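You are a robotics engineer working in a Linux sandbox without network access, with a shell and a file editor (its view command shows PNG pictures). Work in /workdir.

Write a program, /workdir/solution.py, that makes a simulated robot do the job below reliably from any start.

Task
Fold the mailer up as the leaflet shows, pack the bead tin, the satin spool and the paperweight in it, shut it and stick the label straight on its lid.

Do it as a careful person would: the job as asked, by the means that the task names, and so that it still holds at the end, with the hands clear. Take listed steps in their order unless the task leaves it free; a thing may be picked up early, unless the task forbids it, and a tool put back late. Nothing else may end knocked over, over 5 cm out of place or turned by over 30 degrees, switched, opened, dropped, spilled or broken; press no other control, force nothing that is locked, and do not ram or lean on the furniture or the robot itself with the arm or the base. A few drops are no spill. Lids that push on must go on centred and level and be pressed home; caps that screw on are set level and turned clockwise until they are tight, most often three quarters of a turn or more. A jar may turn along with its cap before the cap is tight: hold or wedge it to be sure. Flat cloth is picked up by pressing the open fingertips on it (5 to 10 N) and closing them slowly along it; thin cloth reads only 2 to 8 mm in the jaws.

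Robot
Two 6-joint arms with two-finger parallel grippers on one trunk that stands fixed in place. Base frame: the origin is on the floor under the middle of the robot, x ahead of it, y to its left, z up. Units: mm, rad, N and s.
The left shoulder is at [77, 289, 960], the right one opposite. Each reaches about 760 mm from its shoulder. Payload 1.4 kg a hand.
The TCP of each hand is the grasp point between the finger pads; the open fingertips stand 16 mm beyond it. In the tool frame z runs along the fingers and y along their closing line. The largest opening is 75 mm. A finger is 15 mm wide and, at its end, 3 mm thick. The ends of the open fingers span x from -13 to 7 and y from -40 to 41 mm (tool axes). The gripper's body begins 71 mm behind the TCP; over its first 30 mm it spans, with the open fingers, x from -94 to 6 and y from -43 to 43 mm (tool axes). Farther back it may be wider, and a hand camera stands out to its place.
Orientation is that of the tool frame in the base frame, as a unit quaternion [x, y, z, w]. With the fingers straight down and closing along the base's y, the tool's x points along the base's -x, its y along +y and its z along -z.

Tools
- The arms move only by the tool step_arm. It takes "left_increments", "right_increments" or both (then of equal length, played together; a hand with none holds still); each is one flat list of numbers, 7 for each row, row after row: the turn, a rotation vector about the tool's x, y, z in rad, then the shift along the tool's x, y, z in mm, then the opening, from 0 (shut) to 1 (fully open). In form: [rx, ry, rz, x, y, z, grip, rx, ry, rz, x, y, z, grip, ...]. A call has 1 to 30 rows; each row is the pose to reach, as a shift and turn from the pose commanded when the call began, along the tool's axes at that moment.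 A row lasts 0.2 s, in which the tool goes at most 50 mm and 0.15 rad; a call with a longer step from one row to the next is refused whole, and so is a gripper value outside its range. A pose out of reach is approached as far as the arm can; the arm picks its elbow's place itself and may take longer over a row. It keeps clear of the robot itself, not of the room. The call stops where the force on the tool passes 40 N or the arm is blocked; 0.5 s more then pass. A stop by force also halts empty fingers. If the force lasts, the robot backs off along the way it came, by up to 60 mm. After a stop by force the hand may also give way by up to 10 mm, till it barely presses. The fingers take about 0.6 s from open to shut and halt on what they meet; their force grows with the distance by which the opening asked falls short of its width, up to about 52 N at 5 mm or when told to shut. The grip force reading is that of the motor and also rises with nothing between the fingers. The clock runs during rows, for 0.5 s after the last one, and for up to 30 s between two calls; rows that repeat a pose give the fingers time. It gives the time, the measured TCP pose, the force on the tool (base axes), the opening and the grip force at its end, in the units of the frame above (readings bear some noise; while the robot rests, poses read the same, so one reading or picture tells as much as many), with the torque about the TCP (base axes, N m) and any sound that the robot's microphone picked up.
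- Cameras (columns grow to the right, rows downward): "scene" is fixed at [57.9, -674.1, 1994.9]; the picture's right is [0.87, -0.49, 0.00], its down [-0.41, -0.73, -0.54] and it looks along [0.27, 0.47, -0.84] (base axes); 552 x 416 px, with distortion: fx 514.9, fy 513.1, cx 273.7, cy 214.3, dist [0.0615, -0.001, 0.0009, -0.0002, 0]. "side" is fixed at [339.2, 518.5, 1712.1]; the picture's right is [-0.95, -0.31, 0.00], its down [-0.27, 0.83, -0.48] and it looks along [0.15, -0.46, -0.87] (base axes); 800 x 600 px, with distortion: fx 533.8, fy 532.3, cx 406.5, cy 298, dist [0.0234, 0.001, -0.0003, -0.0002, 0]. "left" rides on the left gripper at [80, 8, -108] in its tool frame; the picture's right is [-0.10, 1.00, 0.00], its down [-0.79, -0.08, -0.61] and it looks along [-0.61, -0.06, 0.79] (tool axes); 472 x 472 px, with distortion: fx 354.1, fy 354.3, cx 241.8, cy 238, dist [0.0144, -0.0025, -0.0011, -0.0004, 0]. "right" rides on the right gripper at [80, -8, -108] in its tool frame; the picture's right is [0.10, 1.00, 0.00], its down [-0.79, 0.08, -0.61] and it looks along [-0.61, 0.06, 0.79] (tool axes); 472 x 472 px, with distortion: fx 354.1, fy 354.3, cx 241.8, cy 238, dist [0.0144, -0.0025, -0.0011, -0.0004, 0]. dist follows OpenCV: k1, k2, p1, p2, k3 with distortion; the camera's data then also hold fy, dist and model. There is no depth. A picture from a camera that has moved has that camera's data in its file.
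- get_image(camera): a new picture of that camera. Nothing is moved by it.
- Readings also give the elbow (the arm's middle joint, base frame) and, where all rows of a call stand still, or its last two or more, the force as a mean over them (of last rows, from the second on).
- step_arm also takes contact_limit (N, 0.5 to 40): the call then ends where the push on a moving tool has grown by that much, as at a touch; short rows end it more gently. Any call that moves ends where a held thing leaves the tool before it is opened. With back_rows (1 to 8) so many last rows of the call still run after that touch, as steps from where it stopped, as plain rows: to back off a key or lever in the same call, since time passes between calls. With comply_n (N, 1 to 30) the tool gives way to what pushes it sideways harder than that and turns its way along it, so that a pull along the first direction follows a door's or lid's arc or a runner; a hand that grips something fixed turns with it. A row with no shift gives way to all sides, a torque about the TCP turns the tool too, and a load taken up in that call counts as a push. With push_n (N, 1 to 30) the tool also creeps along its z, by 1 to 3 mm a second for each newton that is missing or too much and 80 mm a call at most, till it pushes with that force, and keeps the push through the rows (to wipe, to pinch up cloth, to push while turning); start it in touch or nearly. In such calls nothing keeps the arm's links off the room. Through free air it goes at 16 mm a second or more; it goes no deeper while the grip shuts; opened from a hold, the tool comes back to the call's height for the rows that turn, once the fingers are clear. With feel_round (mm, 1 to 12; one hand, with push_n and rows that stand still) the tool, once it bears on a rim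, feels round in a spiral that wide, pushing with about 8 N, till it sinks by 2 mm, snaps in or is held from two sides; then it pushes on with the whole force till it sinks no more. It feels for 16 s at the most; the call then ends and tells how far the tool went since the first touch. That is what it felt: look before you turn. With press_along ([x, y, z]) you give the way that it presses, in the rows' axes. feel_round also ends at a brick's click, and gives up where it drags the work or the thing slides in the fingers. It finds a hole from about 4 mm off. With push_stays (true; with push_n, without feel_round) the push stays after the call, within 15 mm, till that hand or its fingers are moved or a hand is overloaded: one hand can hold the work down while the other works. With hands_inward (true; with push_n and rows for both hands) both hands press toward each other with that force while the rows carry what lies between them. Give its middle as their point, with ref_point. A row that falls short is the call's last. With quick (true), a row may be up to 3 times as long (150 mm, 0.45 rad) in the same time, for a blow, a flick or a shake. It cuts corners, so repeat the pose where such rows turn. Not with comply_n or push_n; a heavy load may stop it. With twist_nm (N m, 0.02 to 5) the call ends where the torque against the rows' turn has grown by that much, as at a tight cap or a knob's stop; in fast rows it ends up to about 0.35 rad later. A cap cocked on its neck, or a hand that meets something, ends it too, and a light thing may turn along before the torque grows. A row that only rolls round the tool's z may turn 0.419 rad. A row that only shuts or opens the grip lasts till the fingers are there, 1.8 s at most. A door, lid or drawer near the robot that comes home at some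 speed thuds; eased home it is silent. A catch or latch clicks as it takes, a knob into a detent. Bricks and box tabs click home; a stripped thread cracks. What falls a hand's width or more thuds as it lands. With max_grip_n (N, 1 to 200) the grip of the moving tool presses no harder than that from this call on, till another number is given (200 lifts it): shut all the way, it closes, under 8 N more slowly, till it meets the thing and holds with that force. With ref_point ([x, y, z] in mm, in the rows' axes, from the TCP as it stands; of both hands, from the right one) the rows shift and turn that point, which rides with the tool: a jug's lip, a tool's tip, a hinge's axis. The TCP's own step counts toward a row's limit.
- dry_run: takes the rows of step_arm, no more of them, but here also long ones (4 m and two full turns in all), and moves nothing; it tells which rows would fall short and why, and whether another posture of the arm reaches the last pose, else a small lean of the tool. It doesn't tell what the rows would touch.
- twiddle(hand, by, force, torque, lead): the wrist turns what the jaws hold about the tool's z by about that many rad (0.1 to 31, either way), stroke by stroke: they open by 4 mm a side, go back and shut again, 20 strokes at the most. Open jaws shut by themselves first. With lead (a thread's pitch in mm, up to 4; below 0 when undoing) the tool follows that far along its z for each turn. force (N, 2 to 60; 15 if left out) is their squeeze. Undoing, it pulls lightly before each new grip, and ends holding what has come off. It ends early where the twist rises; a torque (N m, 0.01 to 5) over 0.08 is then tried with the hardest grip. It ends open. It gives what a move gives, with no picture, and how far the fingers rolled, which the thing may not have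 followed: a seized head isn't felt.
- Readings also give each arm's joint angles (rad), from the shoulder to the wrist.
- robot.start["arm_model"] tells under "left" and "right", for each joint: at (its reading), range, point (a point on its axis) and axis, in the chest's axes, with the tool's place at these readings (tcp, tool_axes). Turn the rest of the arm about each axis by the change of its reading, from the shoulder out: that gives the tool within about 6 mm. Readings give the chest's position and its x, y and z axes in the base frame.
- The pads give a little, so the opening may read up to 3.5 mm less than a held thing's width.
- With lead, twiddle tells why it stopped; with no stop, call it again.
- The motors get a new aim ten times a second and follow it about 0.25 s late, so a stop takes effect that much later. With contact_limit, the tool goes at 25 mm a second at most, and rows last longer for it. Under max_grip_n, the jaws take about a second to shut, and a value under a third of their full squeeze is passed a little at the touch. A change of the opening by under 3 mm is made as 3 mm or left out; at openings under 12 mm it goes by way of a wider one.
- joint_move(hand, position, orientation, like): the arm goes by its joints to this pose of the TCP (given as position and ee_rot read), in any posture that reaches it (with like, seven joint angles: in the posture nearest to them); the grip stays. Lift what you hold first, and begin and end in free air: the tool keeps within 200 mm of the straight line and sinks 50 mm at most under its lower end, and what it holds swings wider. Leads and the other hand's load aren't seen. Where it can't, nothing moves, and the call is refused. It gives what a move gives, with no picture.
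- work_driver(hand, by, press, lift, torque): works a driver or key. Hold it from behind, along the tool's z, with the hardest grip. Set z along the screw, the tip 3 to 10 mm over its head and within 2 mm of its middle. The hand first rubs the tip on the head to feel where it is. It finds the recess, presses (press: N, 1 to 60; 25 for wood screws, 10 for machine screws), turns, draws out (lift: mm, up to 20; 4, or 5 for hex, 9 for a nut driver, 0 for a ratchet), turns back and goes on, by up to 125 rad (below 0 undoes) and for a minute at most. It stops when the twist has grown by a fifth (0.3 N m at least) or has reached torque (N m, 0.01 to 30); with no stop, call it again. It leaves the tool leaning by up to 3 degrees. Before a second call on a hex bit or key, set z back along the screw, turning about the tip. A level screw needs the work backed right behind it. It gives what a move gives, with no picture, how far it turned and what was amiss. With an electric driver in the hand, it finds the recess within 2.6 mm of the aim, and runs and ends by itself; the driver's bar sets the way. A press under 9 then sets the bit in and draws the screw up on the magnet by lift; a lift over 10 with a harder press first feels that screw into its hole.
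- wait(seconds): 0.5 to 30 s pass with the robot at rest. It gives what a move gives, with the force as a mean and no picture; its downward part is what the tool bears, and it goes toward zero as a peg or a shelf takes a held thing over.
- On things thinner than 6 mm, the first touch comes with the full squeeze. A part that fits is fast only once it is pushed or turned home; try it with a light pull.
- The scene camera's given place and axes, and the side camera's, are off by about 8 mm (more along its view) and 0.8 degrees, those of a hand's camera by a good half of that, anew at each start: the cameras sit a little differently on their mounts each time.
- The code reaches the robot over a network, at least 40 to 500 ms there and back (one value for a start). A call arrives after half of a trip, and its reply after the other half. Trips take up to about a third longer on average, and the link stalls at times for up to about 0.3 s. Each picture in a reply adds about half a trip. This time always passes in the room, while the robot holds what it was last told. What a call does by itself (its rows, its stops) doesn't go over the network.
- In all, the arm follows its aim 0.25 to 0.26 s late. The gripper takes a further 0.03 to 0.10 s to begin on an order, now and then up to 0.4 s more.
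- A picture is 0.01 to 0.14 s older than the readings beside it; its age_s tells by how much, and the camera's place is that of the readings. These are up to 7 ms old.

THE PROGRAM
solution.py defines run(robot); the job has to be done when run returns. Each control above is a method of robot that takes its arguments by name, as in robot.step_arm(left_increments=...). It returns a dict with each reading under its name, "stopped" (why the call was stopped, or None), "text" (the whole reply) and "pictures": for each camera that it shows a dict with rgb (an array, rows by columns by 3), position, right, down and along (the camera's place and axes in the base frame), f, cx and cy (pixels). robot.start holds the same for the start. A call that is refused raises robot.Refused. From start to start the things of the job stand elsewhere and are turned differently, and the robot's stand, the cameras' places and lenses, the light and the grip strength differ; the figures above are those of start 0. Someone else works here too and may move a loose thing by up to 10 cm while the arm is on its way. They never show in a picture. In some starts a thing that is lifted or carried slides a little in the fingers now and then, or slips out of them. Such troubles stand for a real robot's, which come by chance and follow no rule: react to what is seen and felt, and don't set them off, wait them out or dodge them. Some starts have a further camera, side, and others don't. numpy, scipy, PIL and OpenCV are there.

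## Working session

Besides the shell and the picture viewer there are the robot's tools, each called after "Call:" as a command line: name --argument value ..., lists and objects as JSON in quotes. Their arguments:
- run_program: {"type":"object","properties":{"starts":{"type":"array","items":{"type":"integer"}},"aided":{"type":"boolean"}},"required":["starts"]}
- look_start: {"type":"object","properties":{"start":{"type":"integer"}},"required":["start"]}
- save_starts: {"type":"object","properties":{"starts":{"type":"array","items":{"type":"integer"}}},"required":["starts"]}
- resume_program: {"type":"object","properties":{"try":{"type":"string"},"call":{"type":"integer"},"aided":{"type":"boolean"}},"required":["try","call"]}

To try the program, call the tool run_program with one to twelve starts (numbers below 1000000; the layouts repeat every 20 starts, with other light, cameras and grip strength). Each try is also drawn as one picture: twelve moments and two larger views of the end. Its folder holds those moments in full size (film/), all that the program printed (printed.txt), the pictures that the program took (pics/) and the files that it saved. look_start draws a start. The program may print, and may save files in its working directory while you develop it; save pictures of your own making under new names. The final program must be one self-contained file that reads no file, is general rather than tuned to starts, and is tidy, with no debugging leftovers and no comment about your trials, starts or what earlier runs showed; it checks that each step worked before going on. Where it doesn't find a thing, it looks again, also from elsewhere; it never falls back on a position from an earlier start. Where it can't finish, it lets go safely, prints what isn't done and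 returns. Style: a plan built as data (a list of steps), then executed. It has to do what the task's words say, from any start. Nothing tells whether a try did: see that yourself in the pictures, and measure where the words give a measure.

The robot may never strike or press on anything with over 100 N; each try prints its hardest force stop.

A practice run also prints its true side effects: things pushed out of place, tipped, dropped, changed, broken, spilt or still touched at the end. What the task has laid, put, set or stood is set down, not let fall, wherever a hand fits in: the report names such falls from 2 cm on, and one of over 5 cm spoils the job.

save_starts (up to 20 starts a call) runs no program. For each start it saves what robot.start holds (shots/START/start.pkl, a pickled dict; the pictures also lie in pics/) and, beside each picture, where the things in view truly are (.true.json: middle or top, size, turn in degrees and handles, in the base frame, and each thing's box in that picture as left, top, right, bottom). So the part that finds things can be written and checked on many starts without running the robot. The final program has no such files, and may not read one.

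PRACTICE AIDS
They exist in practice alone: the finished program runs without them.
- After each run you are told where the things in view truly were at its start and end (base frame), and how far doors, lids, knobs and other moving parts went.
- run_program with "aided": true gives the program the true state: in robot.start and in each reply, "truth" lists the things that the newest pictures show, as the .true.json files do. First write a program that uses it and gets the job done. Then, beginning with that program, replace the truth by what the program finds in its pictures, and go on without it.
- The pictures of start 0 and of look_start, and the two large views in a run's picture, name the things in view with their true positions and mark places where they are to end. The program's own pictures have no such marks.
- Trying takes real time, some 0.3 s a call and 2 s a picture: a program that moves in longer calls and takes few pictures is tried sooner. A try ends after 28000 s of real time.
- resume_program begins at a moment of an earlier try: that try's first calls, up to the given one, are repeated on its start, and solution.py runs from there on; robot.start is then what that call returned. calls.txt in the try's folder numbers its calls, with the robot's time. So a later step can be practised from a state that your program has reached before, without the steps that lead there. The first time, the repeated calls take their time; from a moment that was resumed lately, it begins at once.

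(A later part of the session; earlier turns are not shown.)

```bash
cd /workdir; cat src/10_geom.py src/15_cam.py src/20_arm.py
```

```text
"""Fold the mailer, pack it, shut it and label it.

Units are mm, degrees (for card and hand angles) and rad (for joints). The flat blank serves as the target by which
both arms and all cameras are calibrated; from then on poses are those of the true fingertips.
"""
import copy
from functools import partial
from itertools import product

import cv2
import numpy as np
from scipy.ndimage import map_coordinates
from scipy.optimize import least_squares
from scipy.spatial import cKDTree
from scipy.spatial.transform import Rotation, Slerp

TABLE = 740.0                       # height of the table's top
X, Y, Z = np.eye(3)


class Failed(Exception):
    """A step did not do what it should."""


# ---------------------------------------------------------------- geometry

def vec(*v):
    return np.array(v, float)


def unit(v):
    return v / (np.linalg.norm(v, axis=-1, keepdims=True) + 1e-12)


def turn(axis, degrees):
    return Rotation.from_rotvec(np.radians(degrees) * unit(np.asarray(axis, float))).as_matrix()


def exp_rot(v):
    return Rotation.from_rotvec(v).as_matrix()


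def log_rot(R):
    return Rotation.from_matrix(R).as_rotvec()


def sind(a):
    return np.sin(np.radians(a))


def cosd(a):
    return np.cos(np.radians(a))


def wrap(degrees, period=360.0):
    return (degrees + period / 2) % period - period / 2


class Pose:
    """A rigid placement: pose(points) maps points out of it, a * b chains two."""

    def __init__(self, p=(0, 0, 0), R=np.eye(3)):
        self.p, self.R = np.array(p, float), np.array(R, float)

    def __call__(self, points):
        return np.asarray(points, float) @ self.R.T + self.p

    def __mul__(self, other):
        return Pose(self(other.p), self.R @ other.R)

    def inv(self):
        return Pose(-self.R.T @ self.p, self.R.T)

    def shifted(self, d):
        return Pose(self.p + d, self.R)

    def towards(self, other, t):
        return Pose(self.p + (other.p - self.p) * t, self.R @ exp_rot(log_rot(self.R.T @ other.R) * t))

    @property
    def yaw(self):
        return np.degrees(np.arctan2(self.R[1, 0], self.R[0, 0]))


def flat(x, y, yaw, z=TABLE):
    return Pose((x, y, z), turn(Z, yaw))


def hinge(point, axis, degrees):
    R = turn(axis, degrees)
    return Pose(point - R @ point, R)


def hand(yaw=0.0, lean=0.0, towards=0.0):
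    """Fingers down and turned by yaw (at 0 the camera looks along x), then leant so that they point to a bearing."""
    return turn(turn(Z, towards) @ -Y, lean) @ turn(Z, yaw) @ np.diag([-1.0, 1.0, -1.0])


# ---------------------------------------------------------------- cameras

class Camera:
    """One picture with its lens and place."""

    def __init__(self, data):
        axes = np.array([data["right"], data["down"], data["along"]], float).T
        self.pose = Pose(data["position"], Rotation.from_matrix(axes).as_matrix())
        self.focal, self.centre = vec(data["f"], data.get("fy", data["f"])), vec(data["cx"], data["cy"])
        self.dist = np.array(data.get("dist", np.zeros(5)), float)
        self.rgb = np.ascontiguousarray(data["rgb"])
        logs = np.log(self.rgb.astype(np.float32) + 4)
        self.pink = logs[..., 0] + logs[..., 2] - 2 * logs[..., 1]
        dark = cv2.morphologyEx((self.rgb.max(axis=2) < 70).astype(np.uint8), cv2.MORPH_OPEN, np.ones((5, 5)))
        self.hidden = cv2.dilate(dark, np.ones((5, 5)))

    def at(self, pose):
        other = copy.copy(self)
        other.pose = pose
        return other

    def pixels(self, local):
        """Pixels of points given in the camera's own axes."""
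        x, y = (local[..., i] / np.maximum(local[..., 2], 1.0) for i in (0, 1))
        r2 = np.minimum(x * x + y * y, 3.0)
        k1, k2, p1, p2, _ = self.dist
        radial = 1 + k1 * r2 + k2 * r2 * r2
        return np.stack([x * radial + 2 * p1 * x * y + p2 * (r2 + 2 * x * x),
                         y * radial + 2 * p2 * x * y + p1 * (r2 + 2 * y * y)], axis=-1) * self.focal + self.centre

    def project(self, points):
        return self.pixels((np.asarray(points, float) - self.pose.p) @ self.pose.R)

    def on_level(self, pixels, z):
        """Where the pixels' rays meet a level plane."""
        K = np.array([[self.focal[0], 0, self.centre[0]], [0, self.focal[1], self.centre[1]], [0, 0, 1]])
        xy = cv2.undistortPoints(np.asarray(pixels, float).reshape(-1, 1, 2), K, self.dist).reshape(-1, 2)
        rays = np.c_[xy, np.ones(len(xy))] @ self.pose.R.T
        return self.pose.p + rays * (z - self.pose.p[2]) / rays[:, 2:]

    def sample(self, image, points, outside=0):
        """The image's values at a grid of points in space."""
        uv = self.project(points).astype(np.float32)
        return cv2.remap(image, uv[..., 0], uv[..., 1], cv2.INTER_LINEAR, borderValue=outside)

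    def card_edges(self, points, along, outward, reach):
        """Seek the step from card to no card across each projected edge point: (found, pixel, normal)."""
        uv = self.project(points)
        tangent = unit(self.project(points + 0.5 * along) - uv)
        normal = np.c_[-tangent[:, 1], tangent[:, 0]]
        normal *= np.sign(((self.project(points + outward) - uv) * normal).sum(axis=1))[:, None]
        t = np.arange(-reach - 1.5, reach + 1.6, 0.5)
        grid = (uv[:, None] + t[:, None] * normal[:, None])[..., ::-1].transpose(2, 0, 1)
        value, hidden = map_coordinates(self.pink, grid, order=1), map_coordinates(self.hidden, grid, order=0, cval=1) > 0
        step, t = np.where(hidden[:, :-6] | hidden[:, 6:], 0, value[:, :-6] - value[:, 6:]), t[3:-3]
        best = np.argmax(step * (1 - 0.3 * np.abs(t) / reach), axis=1)
        peak = step[np.arange(len(best)), best]
        weight = np.clip(step - 0.6 * peak[:, None], 0, None) * (np.abs(t - t[best, None]) < 3)
        offset = (weight * t).sum(axis=1) / (weight.sum(axis=1) + 1e-9)
        return peak > 0.2, uv + offset[:, None] * normal, normal


# ---------------------------------------------------------------- arms

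TIP = vec(0, 0, 16)                 # the fingertips, from the TCP
PAD = vec(0, 0, -11)                # where the pads bear, from the fingertips
OPENING = 75.0
PINS = 60.0, 32.0                   # the openings of a hand that holds the mailer down
STICTION = vec(2, 6, 4, 4, 4, 4) / 1000       # how far each joint stays behind its aim
STIFFNESS = vec(75, 75, 72, 15.5, 11, 10) * 1000    # of the motors, in N mm a rad
FLEX = vec(2, 0.8, 2.2, 5, 9, 10) / 1e6             # of the links, which the readings don't show, in rad a N mm
BACKLASH = vec(2, 1, 0, 0, 0.3, 0.3) / 1000   # how far each link stays behind its motor
# What is calibrated, as (expected value, spread): joint zeros; turn and shift of the camera's mount; turn and shift of
# the arm's foot; give of the joints under the arm's weight.
ARM_PRIOR = np.array([(0, .03)] * 3 + [(0, .07)] * 3 + [(0, .005)] * 3 + [(0, 3.5)] * 3 + [(0, .01), (-.015, .015), (0, .03)]
                     + [(0, 20)] * 3 + [(.006, .005), (.025, .012), (.13, .05), (.22, .08)]).T


class Press:
    """A force that the hand is to exert at a point given from the fingertips, in the hand's axes."""

    def __init__(self, force=(0, 0, 0), at=(0, 0, 0), torque=(0, 0, 0)):
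        self.force, self.at, self.torque = np.array([force, at, torque], float)

    def wrench(self, pose):
        return np.r_[self.force, np.cross(pose.R @ self.at, self.force) + self.torque]


class Key:
    """One moment of a stroke: the fingertips' pose and opening, what they press with, the panels' angles then, and
    by how many degrees the touch is aslant to the way that the panel goes."""

    def __init__(self, pose, opening, press=Press(), angles=None, slant=0.0):
        self.pose, self.opening, self.press, self.angles, self.slant = pose, opening, press, angles, slant
        self.holds = False          # whether the fingertip must be found to hold an edge here
        self.pinch = False          # whether the fingers are to shut here
        self.peak = False           # whether the stroke has done its work here

    def shifted(self, d):
        return Key(self.pose.shifted(d), self.opening, angles=self.angles)

    def aimed(self, off):
        return Key(self.pose.shifted(off), self.opening, self.press, self.angles)

    def backed(self, distance):
        return self.shifted(-distance * self.pose.R[:, 2])


class Arm:
    """Kinematics of one arm, as its motors read them and as they truly are."""

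    def __init__(self, start, name):
        model = start["arm_model"][name]
        chest = Pose(start["chest position"], np.array(start["chest axes"]).T)
        self.name, self.side = name, 1 if name == "left" else -1
        self.joints = [i for i, a in enumerate(model["axis"]) if np.any(a)]
        self.zero, self.limits = np.array(model["at"])[self.joints], np.array(model["range"])[self.joints]
        self.points = chest(model["point"])[self.joints]
        self.axes = unit(np.array(model["axis"])[self.joints] @ chest.R.T)
        self.cross = np.array([np.cross(np.eye(3), a) for a in self.axes])
        self.tool = chest * Pose(model["tcp"], Rotation.from_matrix(np.array(model["tool_axes"]).T).as_matrix())
        self.mount = self.tool.inv() * Camera(start["pictures"][name]).pose
        self.errors = ARM_PRIOR[0].copy()
        self.q = self.zero.copy()           # as last read
        self.aim = self.zero.copy()         # where the joints should be
        self.sent = self.tool               # the pose last commanded
        self.drift = np.zeros(6)            # which way each joint last went, -1 to 1
        self.trim = np.zeros(6)             # added to the aim to make up for what the readings show
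        self.grip = 1.0
        self.wrench = np.zeros(6)           # the force and torque that the hand is told to exert

    def chain(self, q):
        """TCP place and axes, joint places and joint axes, for any array of joint readings."""
        R, t = np.eye(3), np.zeros(3)
        points, axes = np.empty(q.shape + (3,)), np.empty(q.shape + (3,))
        d = (q - self.zero)[..., None, None]
        turns = np.eye(3) + np.sin(d) * self.cross + (1 - np.cos(d)) * (self.cross @ self.cross)
        for j in range(6):
            points[..., j, :], axes[..., j, :] = R @ self.points[j] + t, R @ self.axes[j]
            R = R @ turns[..., j, :, :]
            t = points[..., j, :] - R @ self.points[j]
        return R @ self.tool.p + t, R @ self.tool.R, points, axes

    def true_chain(self, q, drift=0.0, errors=None):
        """The same for the true arm, with the fingertips' place for the TCP's."""
        e = self.errors if errors is None else errors
        p, R, points, axes = self.chain(q)
        load = np.zeros(q.shape)
        for centre, last, mass in ((points[..., 2, :], 2, 1.5), (points[..., 3, :], 3, 1.2), (p - R @ vec(44, 0, 110), 5, 1)):
            arm = centre[..., None, :] - points[..., :last, :]
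            load[..., :last] += mass * (arm[..., 0] * axes[..., :last, 1] - arm[..., 1] * axes[..., :last, 0]) / 1000
        p, R, points, axes = self.chain(q + e[:6] + load * np.r_[0, e[18:22], 0] - drift * BACKLASH)
        foot, about = exp_rot(e[12:15]), vec(380, 100, TABLE)
        shift = about - foot @ about + e[15:18]
        return (p + R @ TIP) @ foot.T + shift, foot @ R, points @ foot.T + shift, axes @ foot.T

    def true_mount(self, errors=None):
        """The camera, from the fingertips."""
        e = self.errors if errors is None else errors
        return Pose(self.mount.p + e[9:12] - TIP, exp_rot(e[6:9]) @ self.mount.R)

    def torques(self, q, wrench):
        tip, _, points, axes = self.true_chain(q)
        return (np.cross(axes, tip[..., None, :] - points) * wrench[..., None, :3] + axes * wrench[..., None, 3:]).sum(axis=-1)

    def give(self, q, wrench):
        """How far the joints' aims must lead for the hand to exert this."""
        return self.torques(q, wrench) * (1 / STIFFNESS + FLEX)

    @property
    def pose(self):
        return Pose(*self.true_chain(self.q - FLEX * self.torques(self.q, self.wrench), self.drift)[:2])

    @property
    def felt(self):
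        """The force that the fingertips exert, from how far the joints are behind their aims."""
        torques = (self.aim + self.give(self.aim, self.wrench) - self.q) * STIFFNESS
        levers = self.torques(self.q, np.eye(6)[:3]).T
        weights = 1 / (STICTION * STIFFNESS + 0.1 * np.abs(torques))
        return np.linalg.lstsq(levers * weights[:, None], torques * weights, rcond=None)[0]

    @property
    def goal(self):
        return Pose(*self.true_chain(self.aim)[:2])

    def solve(self, poses, q=None):
        """Joint readings that bring the fingertips to these poses, and how far each is from the joints' ends."""
        p, R = np.array([a.p for a in poses]), np.array([a.R for a in poses])
        q = np.broadcast_to(self.aim if q is None else q, (len(poses), 6)).copy()
        size, busy = np.full(len(q), np.inf), np.arange(len(q))
        for _ in range(40):
            at, axes_at, points, axes = self.true_chain(q[busy])
            miss = np.c_[(p[busy] - at) / 200, log_rot(R[busy] @ axes_at.swapaxes(1, 2))]
            before, size[busy] = size[busy], np.linalg.norm(miss, axis=1)
            J = np.concatenate([np.cross(axes, at[:, None] - points) / 200, axes], axis=2)
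            damping = (1e-4 + 0.05 * size[busy])[:, None, None] * np.eye(6)
            step = np.linalg.solve(J @ J.swapaxes(1, 2) + damping, J @ miss[..., None])[..., 0]
            q[busy] += step / np.maximum(1, np.abs(step).max(axis=1, keepdims=True) / 0.4)
            busy = busy[(size[busy] > 2e-4) & (size[busy] < 0.97 * before)]
            if not len(busy):
                break
        room = np.minimum(q - self.limits[:, 0], self.limits[:, 1] - q)
        room[:, 2] = np.minimum(room[:, 2], q[:, 2] - 0.3)
        return q, np.where(size < 2e-3, room.min(axis=1), -1.0)

    def posture(self, poses):
        """Solve from the arm's usual posture, turned towards each pose."""
        d = np.array([a.p for a in poses]) - self.points[0]
        q = np.tile(vec(0, 0.7, 1.4, 0.9, 1.57, 0), (len(poses), 1))
        q[:, 0] = np.arctan2(d[:, 1], d[:, 0]) * self.axes[0, 2]
        return self.solve(poses, q)

    def line(self, *stops, step=30.0, swing=7.0):
        """Rows along straight lines. A stop is a pose, or else an opening in mm or a Press for the poses after it."""
        poses, grips, wrenches, last, grip, wrench, press = [], [], [], self.goal, self.grip, self.wrench, None
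        for stop in stops:
            if isinstance(stop, Press):
                press = stop
            elif not isinstance(stop, Pose):
                grip = min(1.0, stop / OPENING)
            else:
                after = wrench if press is None else press.wrench(stop)
                angle = np.degrees(np.linalg.norm(log_rot(last.R.T @ stop.R)))
                n = int(np.ceil(max(np.linalg.norm(stop.p - last.p) / step, angle / swing, np.abs(after - wrench)[:3].max() / 4, 1e-3)))
                poses += [last.towards(stop, (i + 1) / n) for i in range(n)]
                grips += [grip] * n
                wrenches += list(np.linspace(wrench, after, n + 1)[1:])
                last, wrench = stop, after
        q, room = self.posture(poses)
        if room.min() < 0.03:
            raise Failed(f"the {self.name} hand cannot reach {poses[room.argmin()].p.round()}")
        return list(zip(q, grips, wrenches))

    def sweep(self, pose, opening=None):
        """Rows that turn the joints evenly to a pose."""
        (q,), (room,) = self.posture([pose])
        if room < 0.03:
            raise Failed(f"the {self.name} hand cannot reach {pose.p.round()}")
        return self.sweep_joints(q, opening=opening)

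    def sweep_joints(self, *stops, opening=None):
        """Rows that turn the joints evenly through these readings, easing off and in."""
        grip, path = self.grip if opening is None else min(1.0, opening / OPENING), np.array([self.aim, *stops])
        gone = np.r_[0, np.cumsum((np.abs(np.diff(path, axis=0)) * vec(1, 1, 1, 0.8, 0.8, 0.7)).max(axis=1) + 1e-6)]
        t = np.linspace(0, 1, 4 + int(gone[-1] / 0.075))[1:]
        return [(q, grip, np.zeros(6)) for q in np.transpose([np.interp(t * t * (3 - 2 * t) * gone[-1], gone, j) for j in path.T])]

    def commands(self, rows):
        """The TCP poses to send for these rows: ahead of their aims by what the joints stick and give."""
        out, aim, drift, last = [], self.aim, self.drift, self.sent
        for q, grip, wrench in rows:
            drift = np.clip(drift + (q - aim) / 0.002, -1, 1)
            pose = Pose(*self.chain(q + drift * STICTION + self.give(q, wrench) + self.trim)[:2])
            n = int(max(np.linalg.norm(pose.p - last.p) / 48, np.linalg.norm(log_rot(last.R.T @ pose.R)) / 0.145)) + 1
            out += [(last.towards(pose, (i + 1) / n), grip, q, drift, wrench) for i in range(n)]
            aim, last = q, pose
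        return out


class Machine:
    """The robot: plays rows on both arms and keeps their state."""

    def __init__(self, robot):
        self.robot, self.reply = robot, robot.start
        self.left, self.right = self.arms = [Arm(robot.start, name) for name in ("left", "right")]
        self.read(robot.start)

    def read(self, reply):
        self.reply = reply
        for arm in self.arms:
            tcp = Pose(reply[arm.name + "_position"], Rotation.from_quat(reply[arm.name + "_ee_rot"]).as_matrix())
            arm.q = np.array(reply[arm.name + "_joint angles"])[arm.joints]
            p, R, points, axes = arm.chain(arm.q)
            J = np.c_[np.cross(axes, p - points) / 0.1, axes / 0.001].T
            miss = np.r_[(tcp.p - p) / 0.1, log_rot(tcp.R @ R.T) / 0.001]
            arm.q += np.linalg.solve(J.T @ J + np.eye(6) / 0.001 ** 2, J.T @ miss)
            arm.tcp, arm.opening = tcp, reply[arm.name + "_opening"]
            arm.force = np.array(reply[arm.name + "_contact_force"])

    def play(self, rows, **options):
        """Play {arm: rows} together; the shorter list waits at its end. Tells what was heard."""
        plans = {arm: arm.commands(r) for arm, r in rows.items()}
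        count, heard = max(map(len, plans.values())), ""
        for first in range(0, count, 30):
            args = {}
            for arm, plan in plans.items():
                part = (plan + plan[-1:] * count)[first:min(count, first + 30)]
                steps = [(arm.sent.inv() * pose, grip) for pose, grip, *_ in part]
                args[arm.name + "_increments"] = [float(v) for s, grip in steps for v in (*log_rot(s.R), *s.p, grip)]
                arm.sent, arm.grip, arm.aim, arm.drift, arm.wrench = part[-1]
            self.read(self.robot.step_arm(**args, **options))
            heard += str(self.reply.get("sound", ""))
            if self.reply["stopped"] or "out of reach" in self.reply["text"]:
                for arm in plans:
                    arm.sent, arm.aim, arm.trim, arm.wrench = arm.tcp, arm.q.copy(), np.zeros(6), np.zeros(6)
                raise Failed(f"the arm stopped short: {self.reply['stopped'] or 'out of reach'}")
        return heard

    def move(self, arm, *stops, step=30.0, swing=7.0, **options):
        return self.play({arm: arm.line(*stops, step=step, swing=swing)}, **options)

    def settle(self):
        """Wait till the arms have stopped swinging."""
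        for _ in range(5):
            before = np.array([arm.q for arm in self.arms])
            self.read(self.robot.wait(seconds=0.6))
            if np.abs(before - [arm.q for arm in self.arms]).max() < 0.0015:
                break

    def picture(self, name):
        return Camera(self.robot.get_image(camera=name)["pictures"][name])
```

```bash
cd /workdir; cat src/30_blank.py src/32_model.py src/40_job.py
```

```text
# ---------------------------------------------------------------- the mailer
# Its frame: the origin is under the middle of the floor, x points to the lid, y to the left.

CARD = 2.2
HALF_X, HALF_Y, WALL, LID = 54.0, 88.3, 63.0, 104.5
EAR_Y, WING_Y, ROLL = 84.7, 76.5, 6.7
# Cut edges of the left half of the flat blank, with the card on their right.
CUTS = [[(-106.6, 0), (-108, 5.4), (-112, 9.4), (-117.4, 10.8), (-117.4, 86)],
        [(-115, 89), (-114, 108.6), (-99.1, 135.1), (-61, 135.1)], [(-55.8, 137), (-55.8, 151)],
        [(-51.6, 160), (-48.6, 219.4), (-41, 219.4)], [(-15, 219.4), (15, 219.4)], [(41, 219.4), (48.6, 219.4), (51.6, 160)],
        [(55.8, 151), (55.8, 137)], [(61, 135.1), (99.1, 135.1), (114, 108.6), (115, 92)],
        [(122.2, 92), (129.4, 103), (138.7, 113), (162.8, 131), (196.1, 131), (214.9, 78.2)],
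        [(226, 72.8), (265, 72.5), (278.5, 58), (278.5, 0)]]
SLOTS = [[(x, 79.9), (x + 21.1, 79.9), (x + 21.1, 83.5), (x, 83.5), (x, 79.9)] for x in (17.7, -38.8)]


def edge_points(lines, spacing=3.0):
    """Points on the top face along these cuts and their mirror images, with the cuts' directions and outward normals."""
    points, along = [], []
    for line in lines:
        for a, b in zip(np.array(line), np.array(line)[1:]):
            n = max(1, int(np.linalg.norm(b - a) / spacing))
            points += [(*(a + (b - a) * (i + 1) / (n + 1)), CARD) for i in range(n)]
            along += [(*unit(b - a), 0)] * n
    return [np.vstack([v, v * vec(1, -1, 1)]) for v in (np.array(points), np.array(along), np.cross(Z, along))]


FLAT_EDGES = edge_points(CUTS + SLOTS)


def flat_edges(camera, blank, reach):
    """The flat blank's edges that a picture shows: points in the blank's frame, pixels and normals."""
    points, along, outward = FLAT_EDGES
    found, pixels, normals = camera.card_edges(blank(points), along @ blank.R.T, outward @ blank.R.T, reach)
    return points[found], pixels[found], normals[found]


def place_camera(camera, blank, seeds, reaches, spread=(0.04, 8.0)):
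    """Move a camera till the flat blank's outline fits its picture: (share of the edges that fit, camera, edges)."""
    def moved(v):
        return camera.at(camera.pose * Pose(v[3:] * spread[1], exp_rot(v[:3] * spread[0])))

    fits = []
    for v in seeds:
        for reach in reaches:
            points, pixels, normals = flat_edges(moved(v), blank, reach)
            fit = least_squares(lambda v: np.r_[((moved(v).project(blank(points)) - pixels) * normals).sum(axis=1),
                                                v * min(1, reach / 12)], v, loss="cauchy", f_scale=reach / 5, max_nfev=6)
            v = fit.x
        good = np.abs(fit.fun[:-6]) < 1.2
        in_view = np.sum(moved(v).sample(1 - camera.hidden, blank(FLAT_EDGES[0])[None]) > 0)
        fits.append((good.sum() / max(in_view, 120), moved(v), (points[good], pixels[good], normals[good])))
        if fits[-1][0] > 0.85:
            break
    return max(fits, key=lambda fit: fit[0])


def spot_blank(cameras):
    """The flat blank's rough pose, by sliding its shape over the fixed cameras' views of the table."""
    size, low = 4.0, vec(-150, -650)
    grid = np.stack(np.meshgrid(low[0] + size * np.arange(300), low[1] + size * np.arange(370), [TABLE], indexing="ij"), -1)[:, :, 0]
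    evidence = np.zeros(grid.shape[:2], np.float32)
    for camera in cameras:
        pink, seen = camera.sample(camera.pink, grid), camera.sample(1 - camera.hidden, grid) > 0
        table = np.median(pink[100:200, 60:300][seen[100:200, 60:300]])
        evidence += np.where(seen, np.clip((pink - table - 0.28) / 0.12, -1, 1), 0)
    half = np.vstack(CUTS)
    outline = np.vstack([half, half[::-1] * (1, -1)])
    best = (-np.inf,)
    for yaw in range(-60, 61, 2):
        shape = np.zeros((151, 151), np.uint8)
        cv2.fillPoly(shape, [np.int32((outline @ turn(Z, yaw)[:2, :2].T / size + 75)[:, ::-1].round())], 1)
        template = 2.0 * shape - cv2.dilate(shape, np.ones((11, 11)))
        score = cv2.matchTemplate(evidence, template.astype(np.float32), cv2.TM_CCORR) / shape.sum()
        i, j = np.unravel_index(score.argmax(), score.shape)
        best = max(best, (score[i, j], *grid[i + 75, j + 75, :2], yaw))
    return best[0], flat(*best[1:])


# ---------------------------------------------------------------- calibration

FINGER_ENDS = np.array([(6, -39, -1.0), (6, 39, -1.0)])      # the open fingers' corners that a hand's camera sees


def finger_ends(cameras, mount):
    """The pixels of the open fingers' ends, from what stays dark in all of a hand's pictures."""
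    grey = np.percentile([c.rgb.max(axis=2) / np.median(c.rgb[:150].max(axis=2)) for c in cameras], 65, axis=0)
    ends = []
    for u0, v0 in cameras[0].at(mount).project(FINGER_ENDS).round().astype(int):
        window = grey[v0 - 45:v0 + 50, u0 - 40:u0 + 40]
        dark, light = np.percentile(window, 4), np.median(window[:6])
        _, labels, stats, _ = cv2.connectedComponentsWithStats((window < (dark + light) / 2).astype(np.uint8))
        finger = max(set(labels[-1]) - {0}, key=lambda i: stats[i, 4])
        top = stats[finger, 1]
        u = int(round(np.nonzero(labels[top:top + 4] == finger)[1].mean()))
        end = window[top - 4:top + 5, u - 8:u + 9]
        cover = np.clip((np.median(end[:2]) - end) / (np.median(end[:2]) - end[-1].min()), 0, 1)
        cover[cover < 0.15] = 0
        ends.append((u0 - 40 + u + (cover[:8] * np.arange(-8, 9)).sum() / cover[:8].sum(),
                     v0 - 45 + top + 4.5 - cover[:, 7:10].mean(axis=1).sum()))
    return np.array(ends)


def fit_arm(arm, views, blank, ends=None):
    """Set the arm's errors so that its views of the blank, and of its own fingers, fit. Gives the misfit in pixels."""
    q, drift = np.array([v[0] for v in views]), np.array([v[1] for v in views])

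    def misfit(u):
        errors = ARM_PRIOR[0] + u * ARM_PRIOR[1]
        mount, out = arm.true_mount(errors), [u]
        for p, R, (_, _, camera, (points, pixels, normals)) in zip(*arm.true_chain(q, drift, errors)[:2], views):
            out.append(((camera.at(Pose(p, R) * mount).project(blank(points[::3])) - pixels[::3]) * normals[::3]).sum(axis=1) / 3)
        if ends is not None:
            out.append((views[0][2].at(mount).project(FINGER_ENDS) - ends).ravel() / 0.15)
        return np.concatenate(out)

    fit = least_squares(misfit, (arm.errors - ARM_PRIOR[0]) / ARM_PRIOR[1], max_nfev=10)
    arm.errors = ARM_PRIOR[0] + fit.x * ARM_PRIOR[1]
    return 3 * np.sqrt(np.mean(fit.fun[len(arm.errors):] ** 2))


def panel_table():
    """Each panel, parents first: (parent, the middle of its crease, the bearing it lies out along, its outline)."""
    def both(*half):
        return [*half, *[(x, -y) for x, y in half[::-1]]]

    panels = {"floor": (None, (0, 0), 0, both((-HALF_X, HALF_Y), (HALF_X, HALF_Y))),
              "front wall": ("floor", (-HALF_X, 0), 180, both((-117.4, 86), (-HALF_X, 86))),
              "back wall": ("floor", (HALF_X, 0), 0, both((HALF_X, 86), (117, 86))),
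              "lid": ("back wall", (117, 0), 0, both((117, 77.5), (221.5, 77.5))),
              "tuck": ("lid", (221.5, 0), 0, both((221.5, 72.7), (265, 72.5), (278.5, 58)))}
    ear = [(56.5, EAR_Y), (115, EAR_Y), (114, 108.6), (99.1, 135.1), (57, 135.1)]
    wing = [(118, WING_Y), (122.2, 92), (129.4, 103), (138.7, 113), (162.8, 131), (196.1, 131), (215.5, WING_Y)]
    for side, s in (("left", 1), ("right", -1)):
        for name, parent, (x, y), outline in (
                ("front ear", "front wall", (-85.5, EAR_Y), [(-x, y) for x, y in ear]),
                ("back ear", "back wall", (85.5, EAR_Y), ear),
                ("outer wall", "floor", (0, HALF_Y), [(-55.8, HALF_Y), (-55.8, 151.3), (55.8, 151.3), (55.8, HALF_Y)]),
                ("wall top", side + " outer wall", (0, 151.3), [(-53, 151.3), (-52, 158), (52, 158), (53, 151.3)]),
                ("inner wall", side + " wall top", (0, 158), [(-51.6, 158), (-48.6, 219.4), (48.6, 219.4), (51.6, 158)]),
                ("lid wing", "lid", (170, WING_Y), wing)):
            panels[f"{side} {name}"] = (parent, (x, s * y), s * 90, [(x, s * y) for x, y in outline])
    return panels


PANELS = panel_table()
COVER = [(117, 76), (265, 73), (278.5, 58), (278.5, -58), (265, -73), (117, -76)]     # the lid with its flap unfolded


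def crease_frame(name):
    """A crease's frame in the flat blank: x runs out along the panel, y along the crease."""
    _, (x, y), bearing, _ = PANELS[name]
    return flat(x, y, bearing, CARD / 2)


def strength(name):
    """The moment at which a crease yields, in N mm."""
    outline = crease_frame(name).inv()(np.c_[PANELS[name][3], np.zeros(len(PANELS[name][3]))])
    return 1.3 * np.ptp(outline[outline[:, 0] < 3, 1])


def rest_after(peak):
    """Card springs back: where a crease rests after it has been folded this far."""
    return 0.575 * (peak - 10)


def peak_for(rest):
    return 10 + rest / 0.575


def panel_poses(box, angles):
    """For each panel, the pose that takes the flat blank's points to where that panel has them."""
    poses = {"floor": box}
    for name, (parent, *_) in list(PANELS.items())[1:]:
        crease = crease_frame(name)
        poses[name] = poses[parent] * hinge(crease.p, -crease.R[:, 1], angles[name])
    return poses


# ---------------------------------------------------------------- keeping clear

class Slab:
    """A convex outline with a thickness, as something to keep clear of."""

    def __init__(self, pose, outline, low, high):
        corners = np.array(outline, float)
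        normals = unit((np.roll(corners, -1, axis=0) - corners) @ np.array([[0, -1.0], [1, 0]]))
        self.normals = normals * np.sign(((corners - corners.mean(axis=0)) * normals).sum(axis=1))[:, None]
        self.pose, self.offsets, self.low, self.high = pose, (corners * self.normals).sum(axis=1), low, high

    def distance(self, points):
        p = (points - self.pose.p) @ self.pose.R
        across, up = (p[..., :2] @ self.normals.T - self.offsets).max(axis=-1), np.maximum(self.low - p[..., 2], p[..., 2] - self.high)
        return np.hypot(np.maximum(across, 0), np.maximum(up, 0)) + np.minimum(np.maximum(across, up), 0)


def block(pose, half_x, half_y, height):
    return Slab(pose, [(half_x, half_y), (half_x, -half_y), (-half_x, -half_y), (-half_x, half_y)], -50, height)


PLINTH = block(flat(-22, 0, 0), 200, 430, 128)      # the robot's own stand
TRUNK = block(flat(-60, 0, 0), 200, 400, 330)


HANDS = np.array([hand(yaw, lean, towards * 360 / count) for yaw in np.arange(-135, 136, 22.5)
                  for lean, count in ((0, 1), (17, 8), (34, 12), (50, 16), (66, 16)) for towards in range(count)])


def hand_balls(side):
    """Balls that fill a shut hand, from its fingertips: x, y, z, radius, and the share of the opening they move by."""
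    balls = [(x, s * r, z, r, s / 2) for z, r, n in ((-13, 3.3, 3), (-23, 4.7, 3), (-35, 6.5, 3), (-49, 9, 3), (-63, 12, 3))
             for x in np.linspace(0.75 * z - 6 + r, 6 - r, n) for s in (-1, 1)]
    balls += [(x, s * 32, -85, 11, s / 8) for x in (-83, -55, -28, -1) for s in (-1, 0, 1)]
    balls += [(-44, 0, z, 30, 0) for z in (-120, -150)] + [(88, side * 8, -131, 21, 0), (55, side * 5, -118, 14, 0), (20, 0, -110, 16, 0)]
    return np.array(balls)


FINGER_BALLS = 30                                   # how many of them belong to the fingers


def arm_balls(arm, rows, sent=False):
    """Centres (row, ball, 3) and radii of the balls that fill a hand and its arm: as they are, or as commanded."""
    q = np.array([row[0] for row in rows])
    tip, R, joints, axes = arm.true_chain(q)
    if sent:
        tip, R, joints, axes = arm.chain(q + arm.give(q, np.array([row[2] for row in rows])))
        tip = tip + R @ TIP
    balls, openings = hand_balls(arm.side), OPENING * np.array([row[1] for row in rows])
    local = balls[:, :3] + openings[:, None, None] * balls[:, 4:] * Y
    wrist = tip - R @ vec(44, 0, 182)
    links = [wrist, joints[:, 4], joints[:, 4] + 0.8 * (joints[:, 4] - wrist), (wrist + joints[:, 3]) / 2]
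    links += [joints[:, a] + t * (joints[:, a - 1] - joints[:, a]) for a in (3, 2) for t in (0, 0.2, 0.4, 0.6, 0.8)]
    centres = np.concatenate([tip[:, None] + local @ R.swapaxes(1, 2), np.stack(links, axis=1)], axis=1)
    return centres, np.r_[balls[:, 3], 32, 32, 42, 34, np.full(10, 40.0)]


def gap(mine, theirs):
    """For each row of one set of balls, the least gap to any row of another."""
    (centres, radii), (others, sizes) = mine, theirs
    points = centres.reshape(-1, 3)
    gaps = [cKDTree(others[:, sizes == size].reshape(-1, 3)).query(points)[0] - size for size in np.unique(sizes)]
    return (np.min(gaps, axis=0).reshape(centres.shape[:2]) - radii).min(axis=1)


def finger_edges(opening, side):
    """Points along the edges of one finger, from the middle between the fingertips, and the edges' directions."""
    s = np.r_[np.arange(0, 30, 0.75), np.arange(30, 68, 2)]
    edges = np.array([np.c_[x, side * (opening / 2 + y), -s] for x in (6 + 0 * s, -6 - 0.75 * s) for y in (0 * s, 2.7 + 0.28 * s)])
    return np.stack([edges, unit(np.gradient(edges, axis=1))]).reshape(2, -1, 3)


# ---------------------------------------------------------------- the job

class Job(Machine):
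    """What is known of the things, and the steps that are done to them."""

    def __init__(self, robot):
        super().__init__(robot)
        self.box = None             # the mailer's pose
        self.angles = dict.fromkeys(PANELS, 0.0)
        self.things = {}            # what else stands on the table
        self.down = 0               # how hard a hand pins the mailer
        self.fixed = {}             # the fixed cameras' true places

    def rest_pose(self, arm):
        return Pose((300, arm.side * 430, 960), hand(arm.side * 10))

    def park(self, *arms):
        self.play({arm: arm.sweep(self.rest_pose(arm), OPENING) for arm in arms})

    def find_blank(self):
        names = [name for name in self.robot.start["pictures"] if name not in ("left", "right")]
        self.park(*self.arms)
        cameras = [self.picture(name) for name in names]
        score, self.box = spot_blank(cameras)
        for name, camera in zip(names, cameras):
            self.fixed[name] = place_camera(camera, self.box, [np.zeros(6)], (14, 8, 5, 3), (0.015, 8))[1].pose

    def view_poses(self, arm, count):
        """Poses from which a hand sees the blank well, as unlike each other as its reach allows."""
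        rng = np.random.default_rng(0)
        poses = []
        for _ in range(600):
            R = hand(rng.uniform(-110, 110)) @ turn(Y, rng.uniform(-5, 35)) @ turn(X, rng.uniform(-25, 25))
            target = self.box((rng.uniform(-20, 90), rng.uniform(-60, 60), 0))
            pose = Pose(target - R @ (unit(vec(-0.4, 0, 0.92)) * rng.uniform(230, 300) + vec(80, 0, -124)), R)
            if pose.p[2] > 835 and pose.p[0] > 270 and self.box.inv()(pose.p)[0] < 150:
                poses.append(pose)
        q, room = arm.posture(poses)
        q = q[room > 0.12]
        scaled = q * vec(2, 2, 1.5, 2, 2, 1)
        chosen = [int(np.argmin(np.abs(q[:, 5]) + np.abs(q[:, 4] - 1.57)))]
        while len(chosen) < min(count, len(q)):
            chosen.append(int(np.linalg.norm(scaled[:, None] - scaled[chosen], axis=2).min(axis=1).argmax()))
        return q[sorted(chosen, key=lambda i: q[i, 5])]

    def calibrate(self, arm):
        views = []
        for q in self.view_poses(arm, 9):
            self.play({arm: arm.sweep_joints(q, opening=OPENING)})
            self.settle()
            camera = self.picture(arm.name).at(arm.pose * arm.true_mount())
            seeds = [vec(a, b, 0, 0, 0, 0) for a in (0, -2, 2) for b in (0, -2, 2)]
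            count, placed, edges = place_camera(camera, self.box, seeds, (30 if len(views) < 3 else 14, 14, 8, 5, 4))
            if count > 0.62:
                views.append((arm.q, arm.drift, placed, edges))
                misfit = fit_arm(arm, views, self.box)
        ends = finger_ends([v[2] for v in views], arm.true_mount())
        misfit = fit_arm(arm, views, self.box, ends)
        LOG(arm.name, len(views), round(misfit, 2), (arm.errors - ARM_PRIOR[0]) / ARM_PRIOR[1])
        self.park(arm)
```

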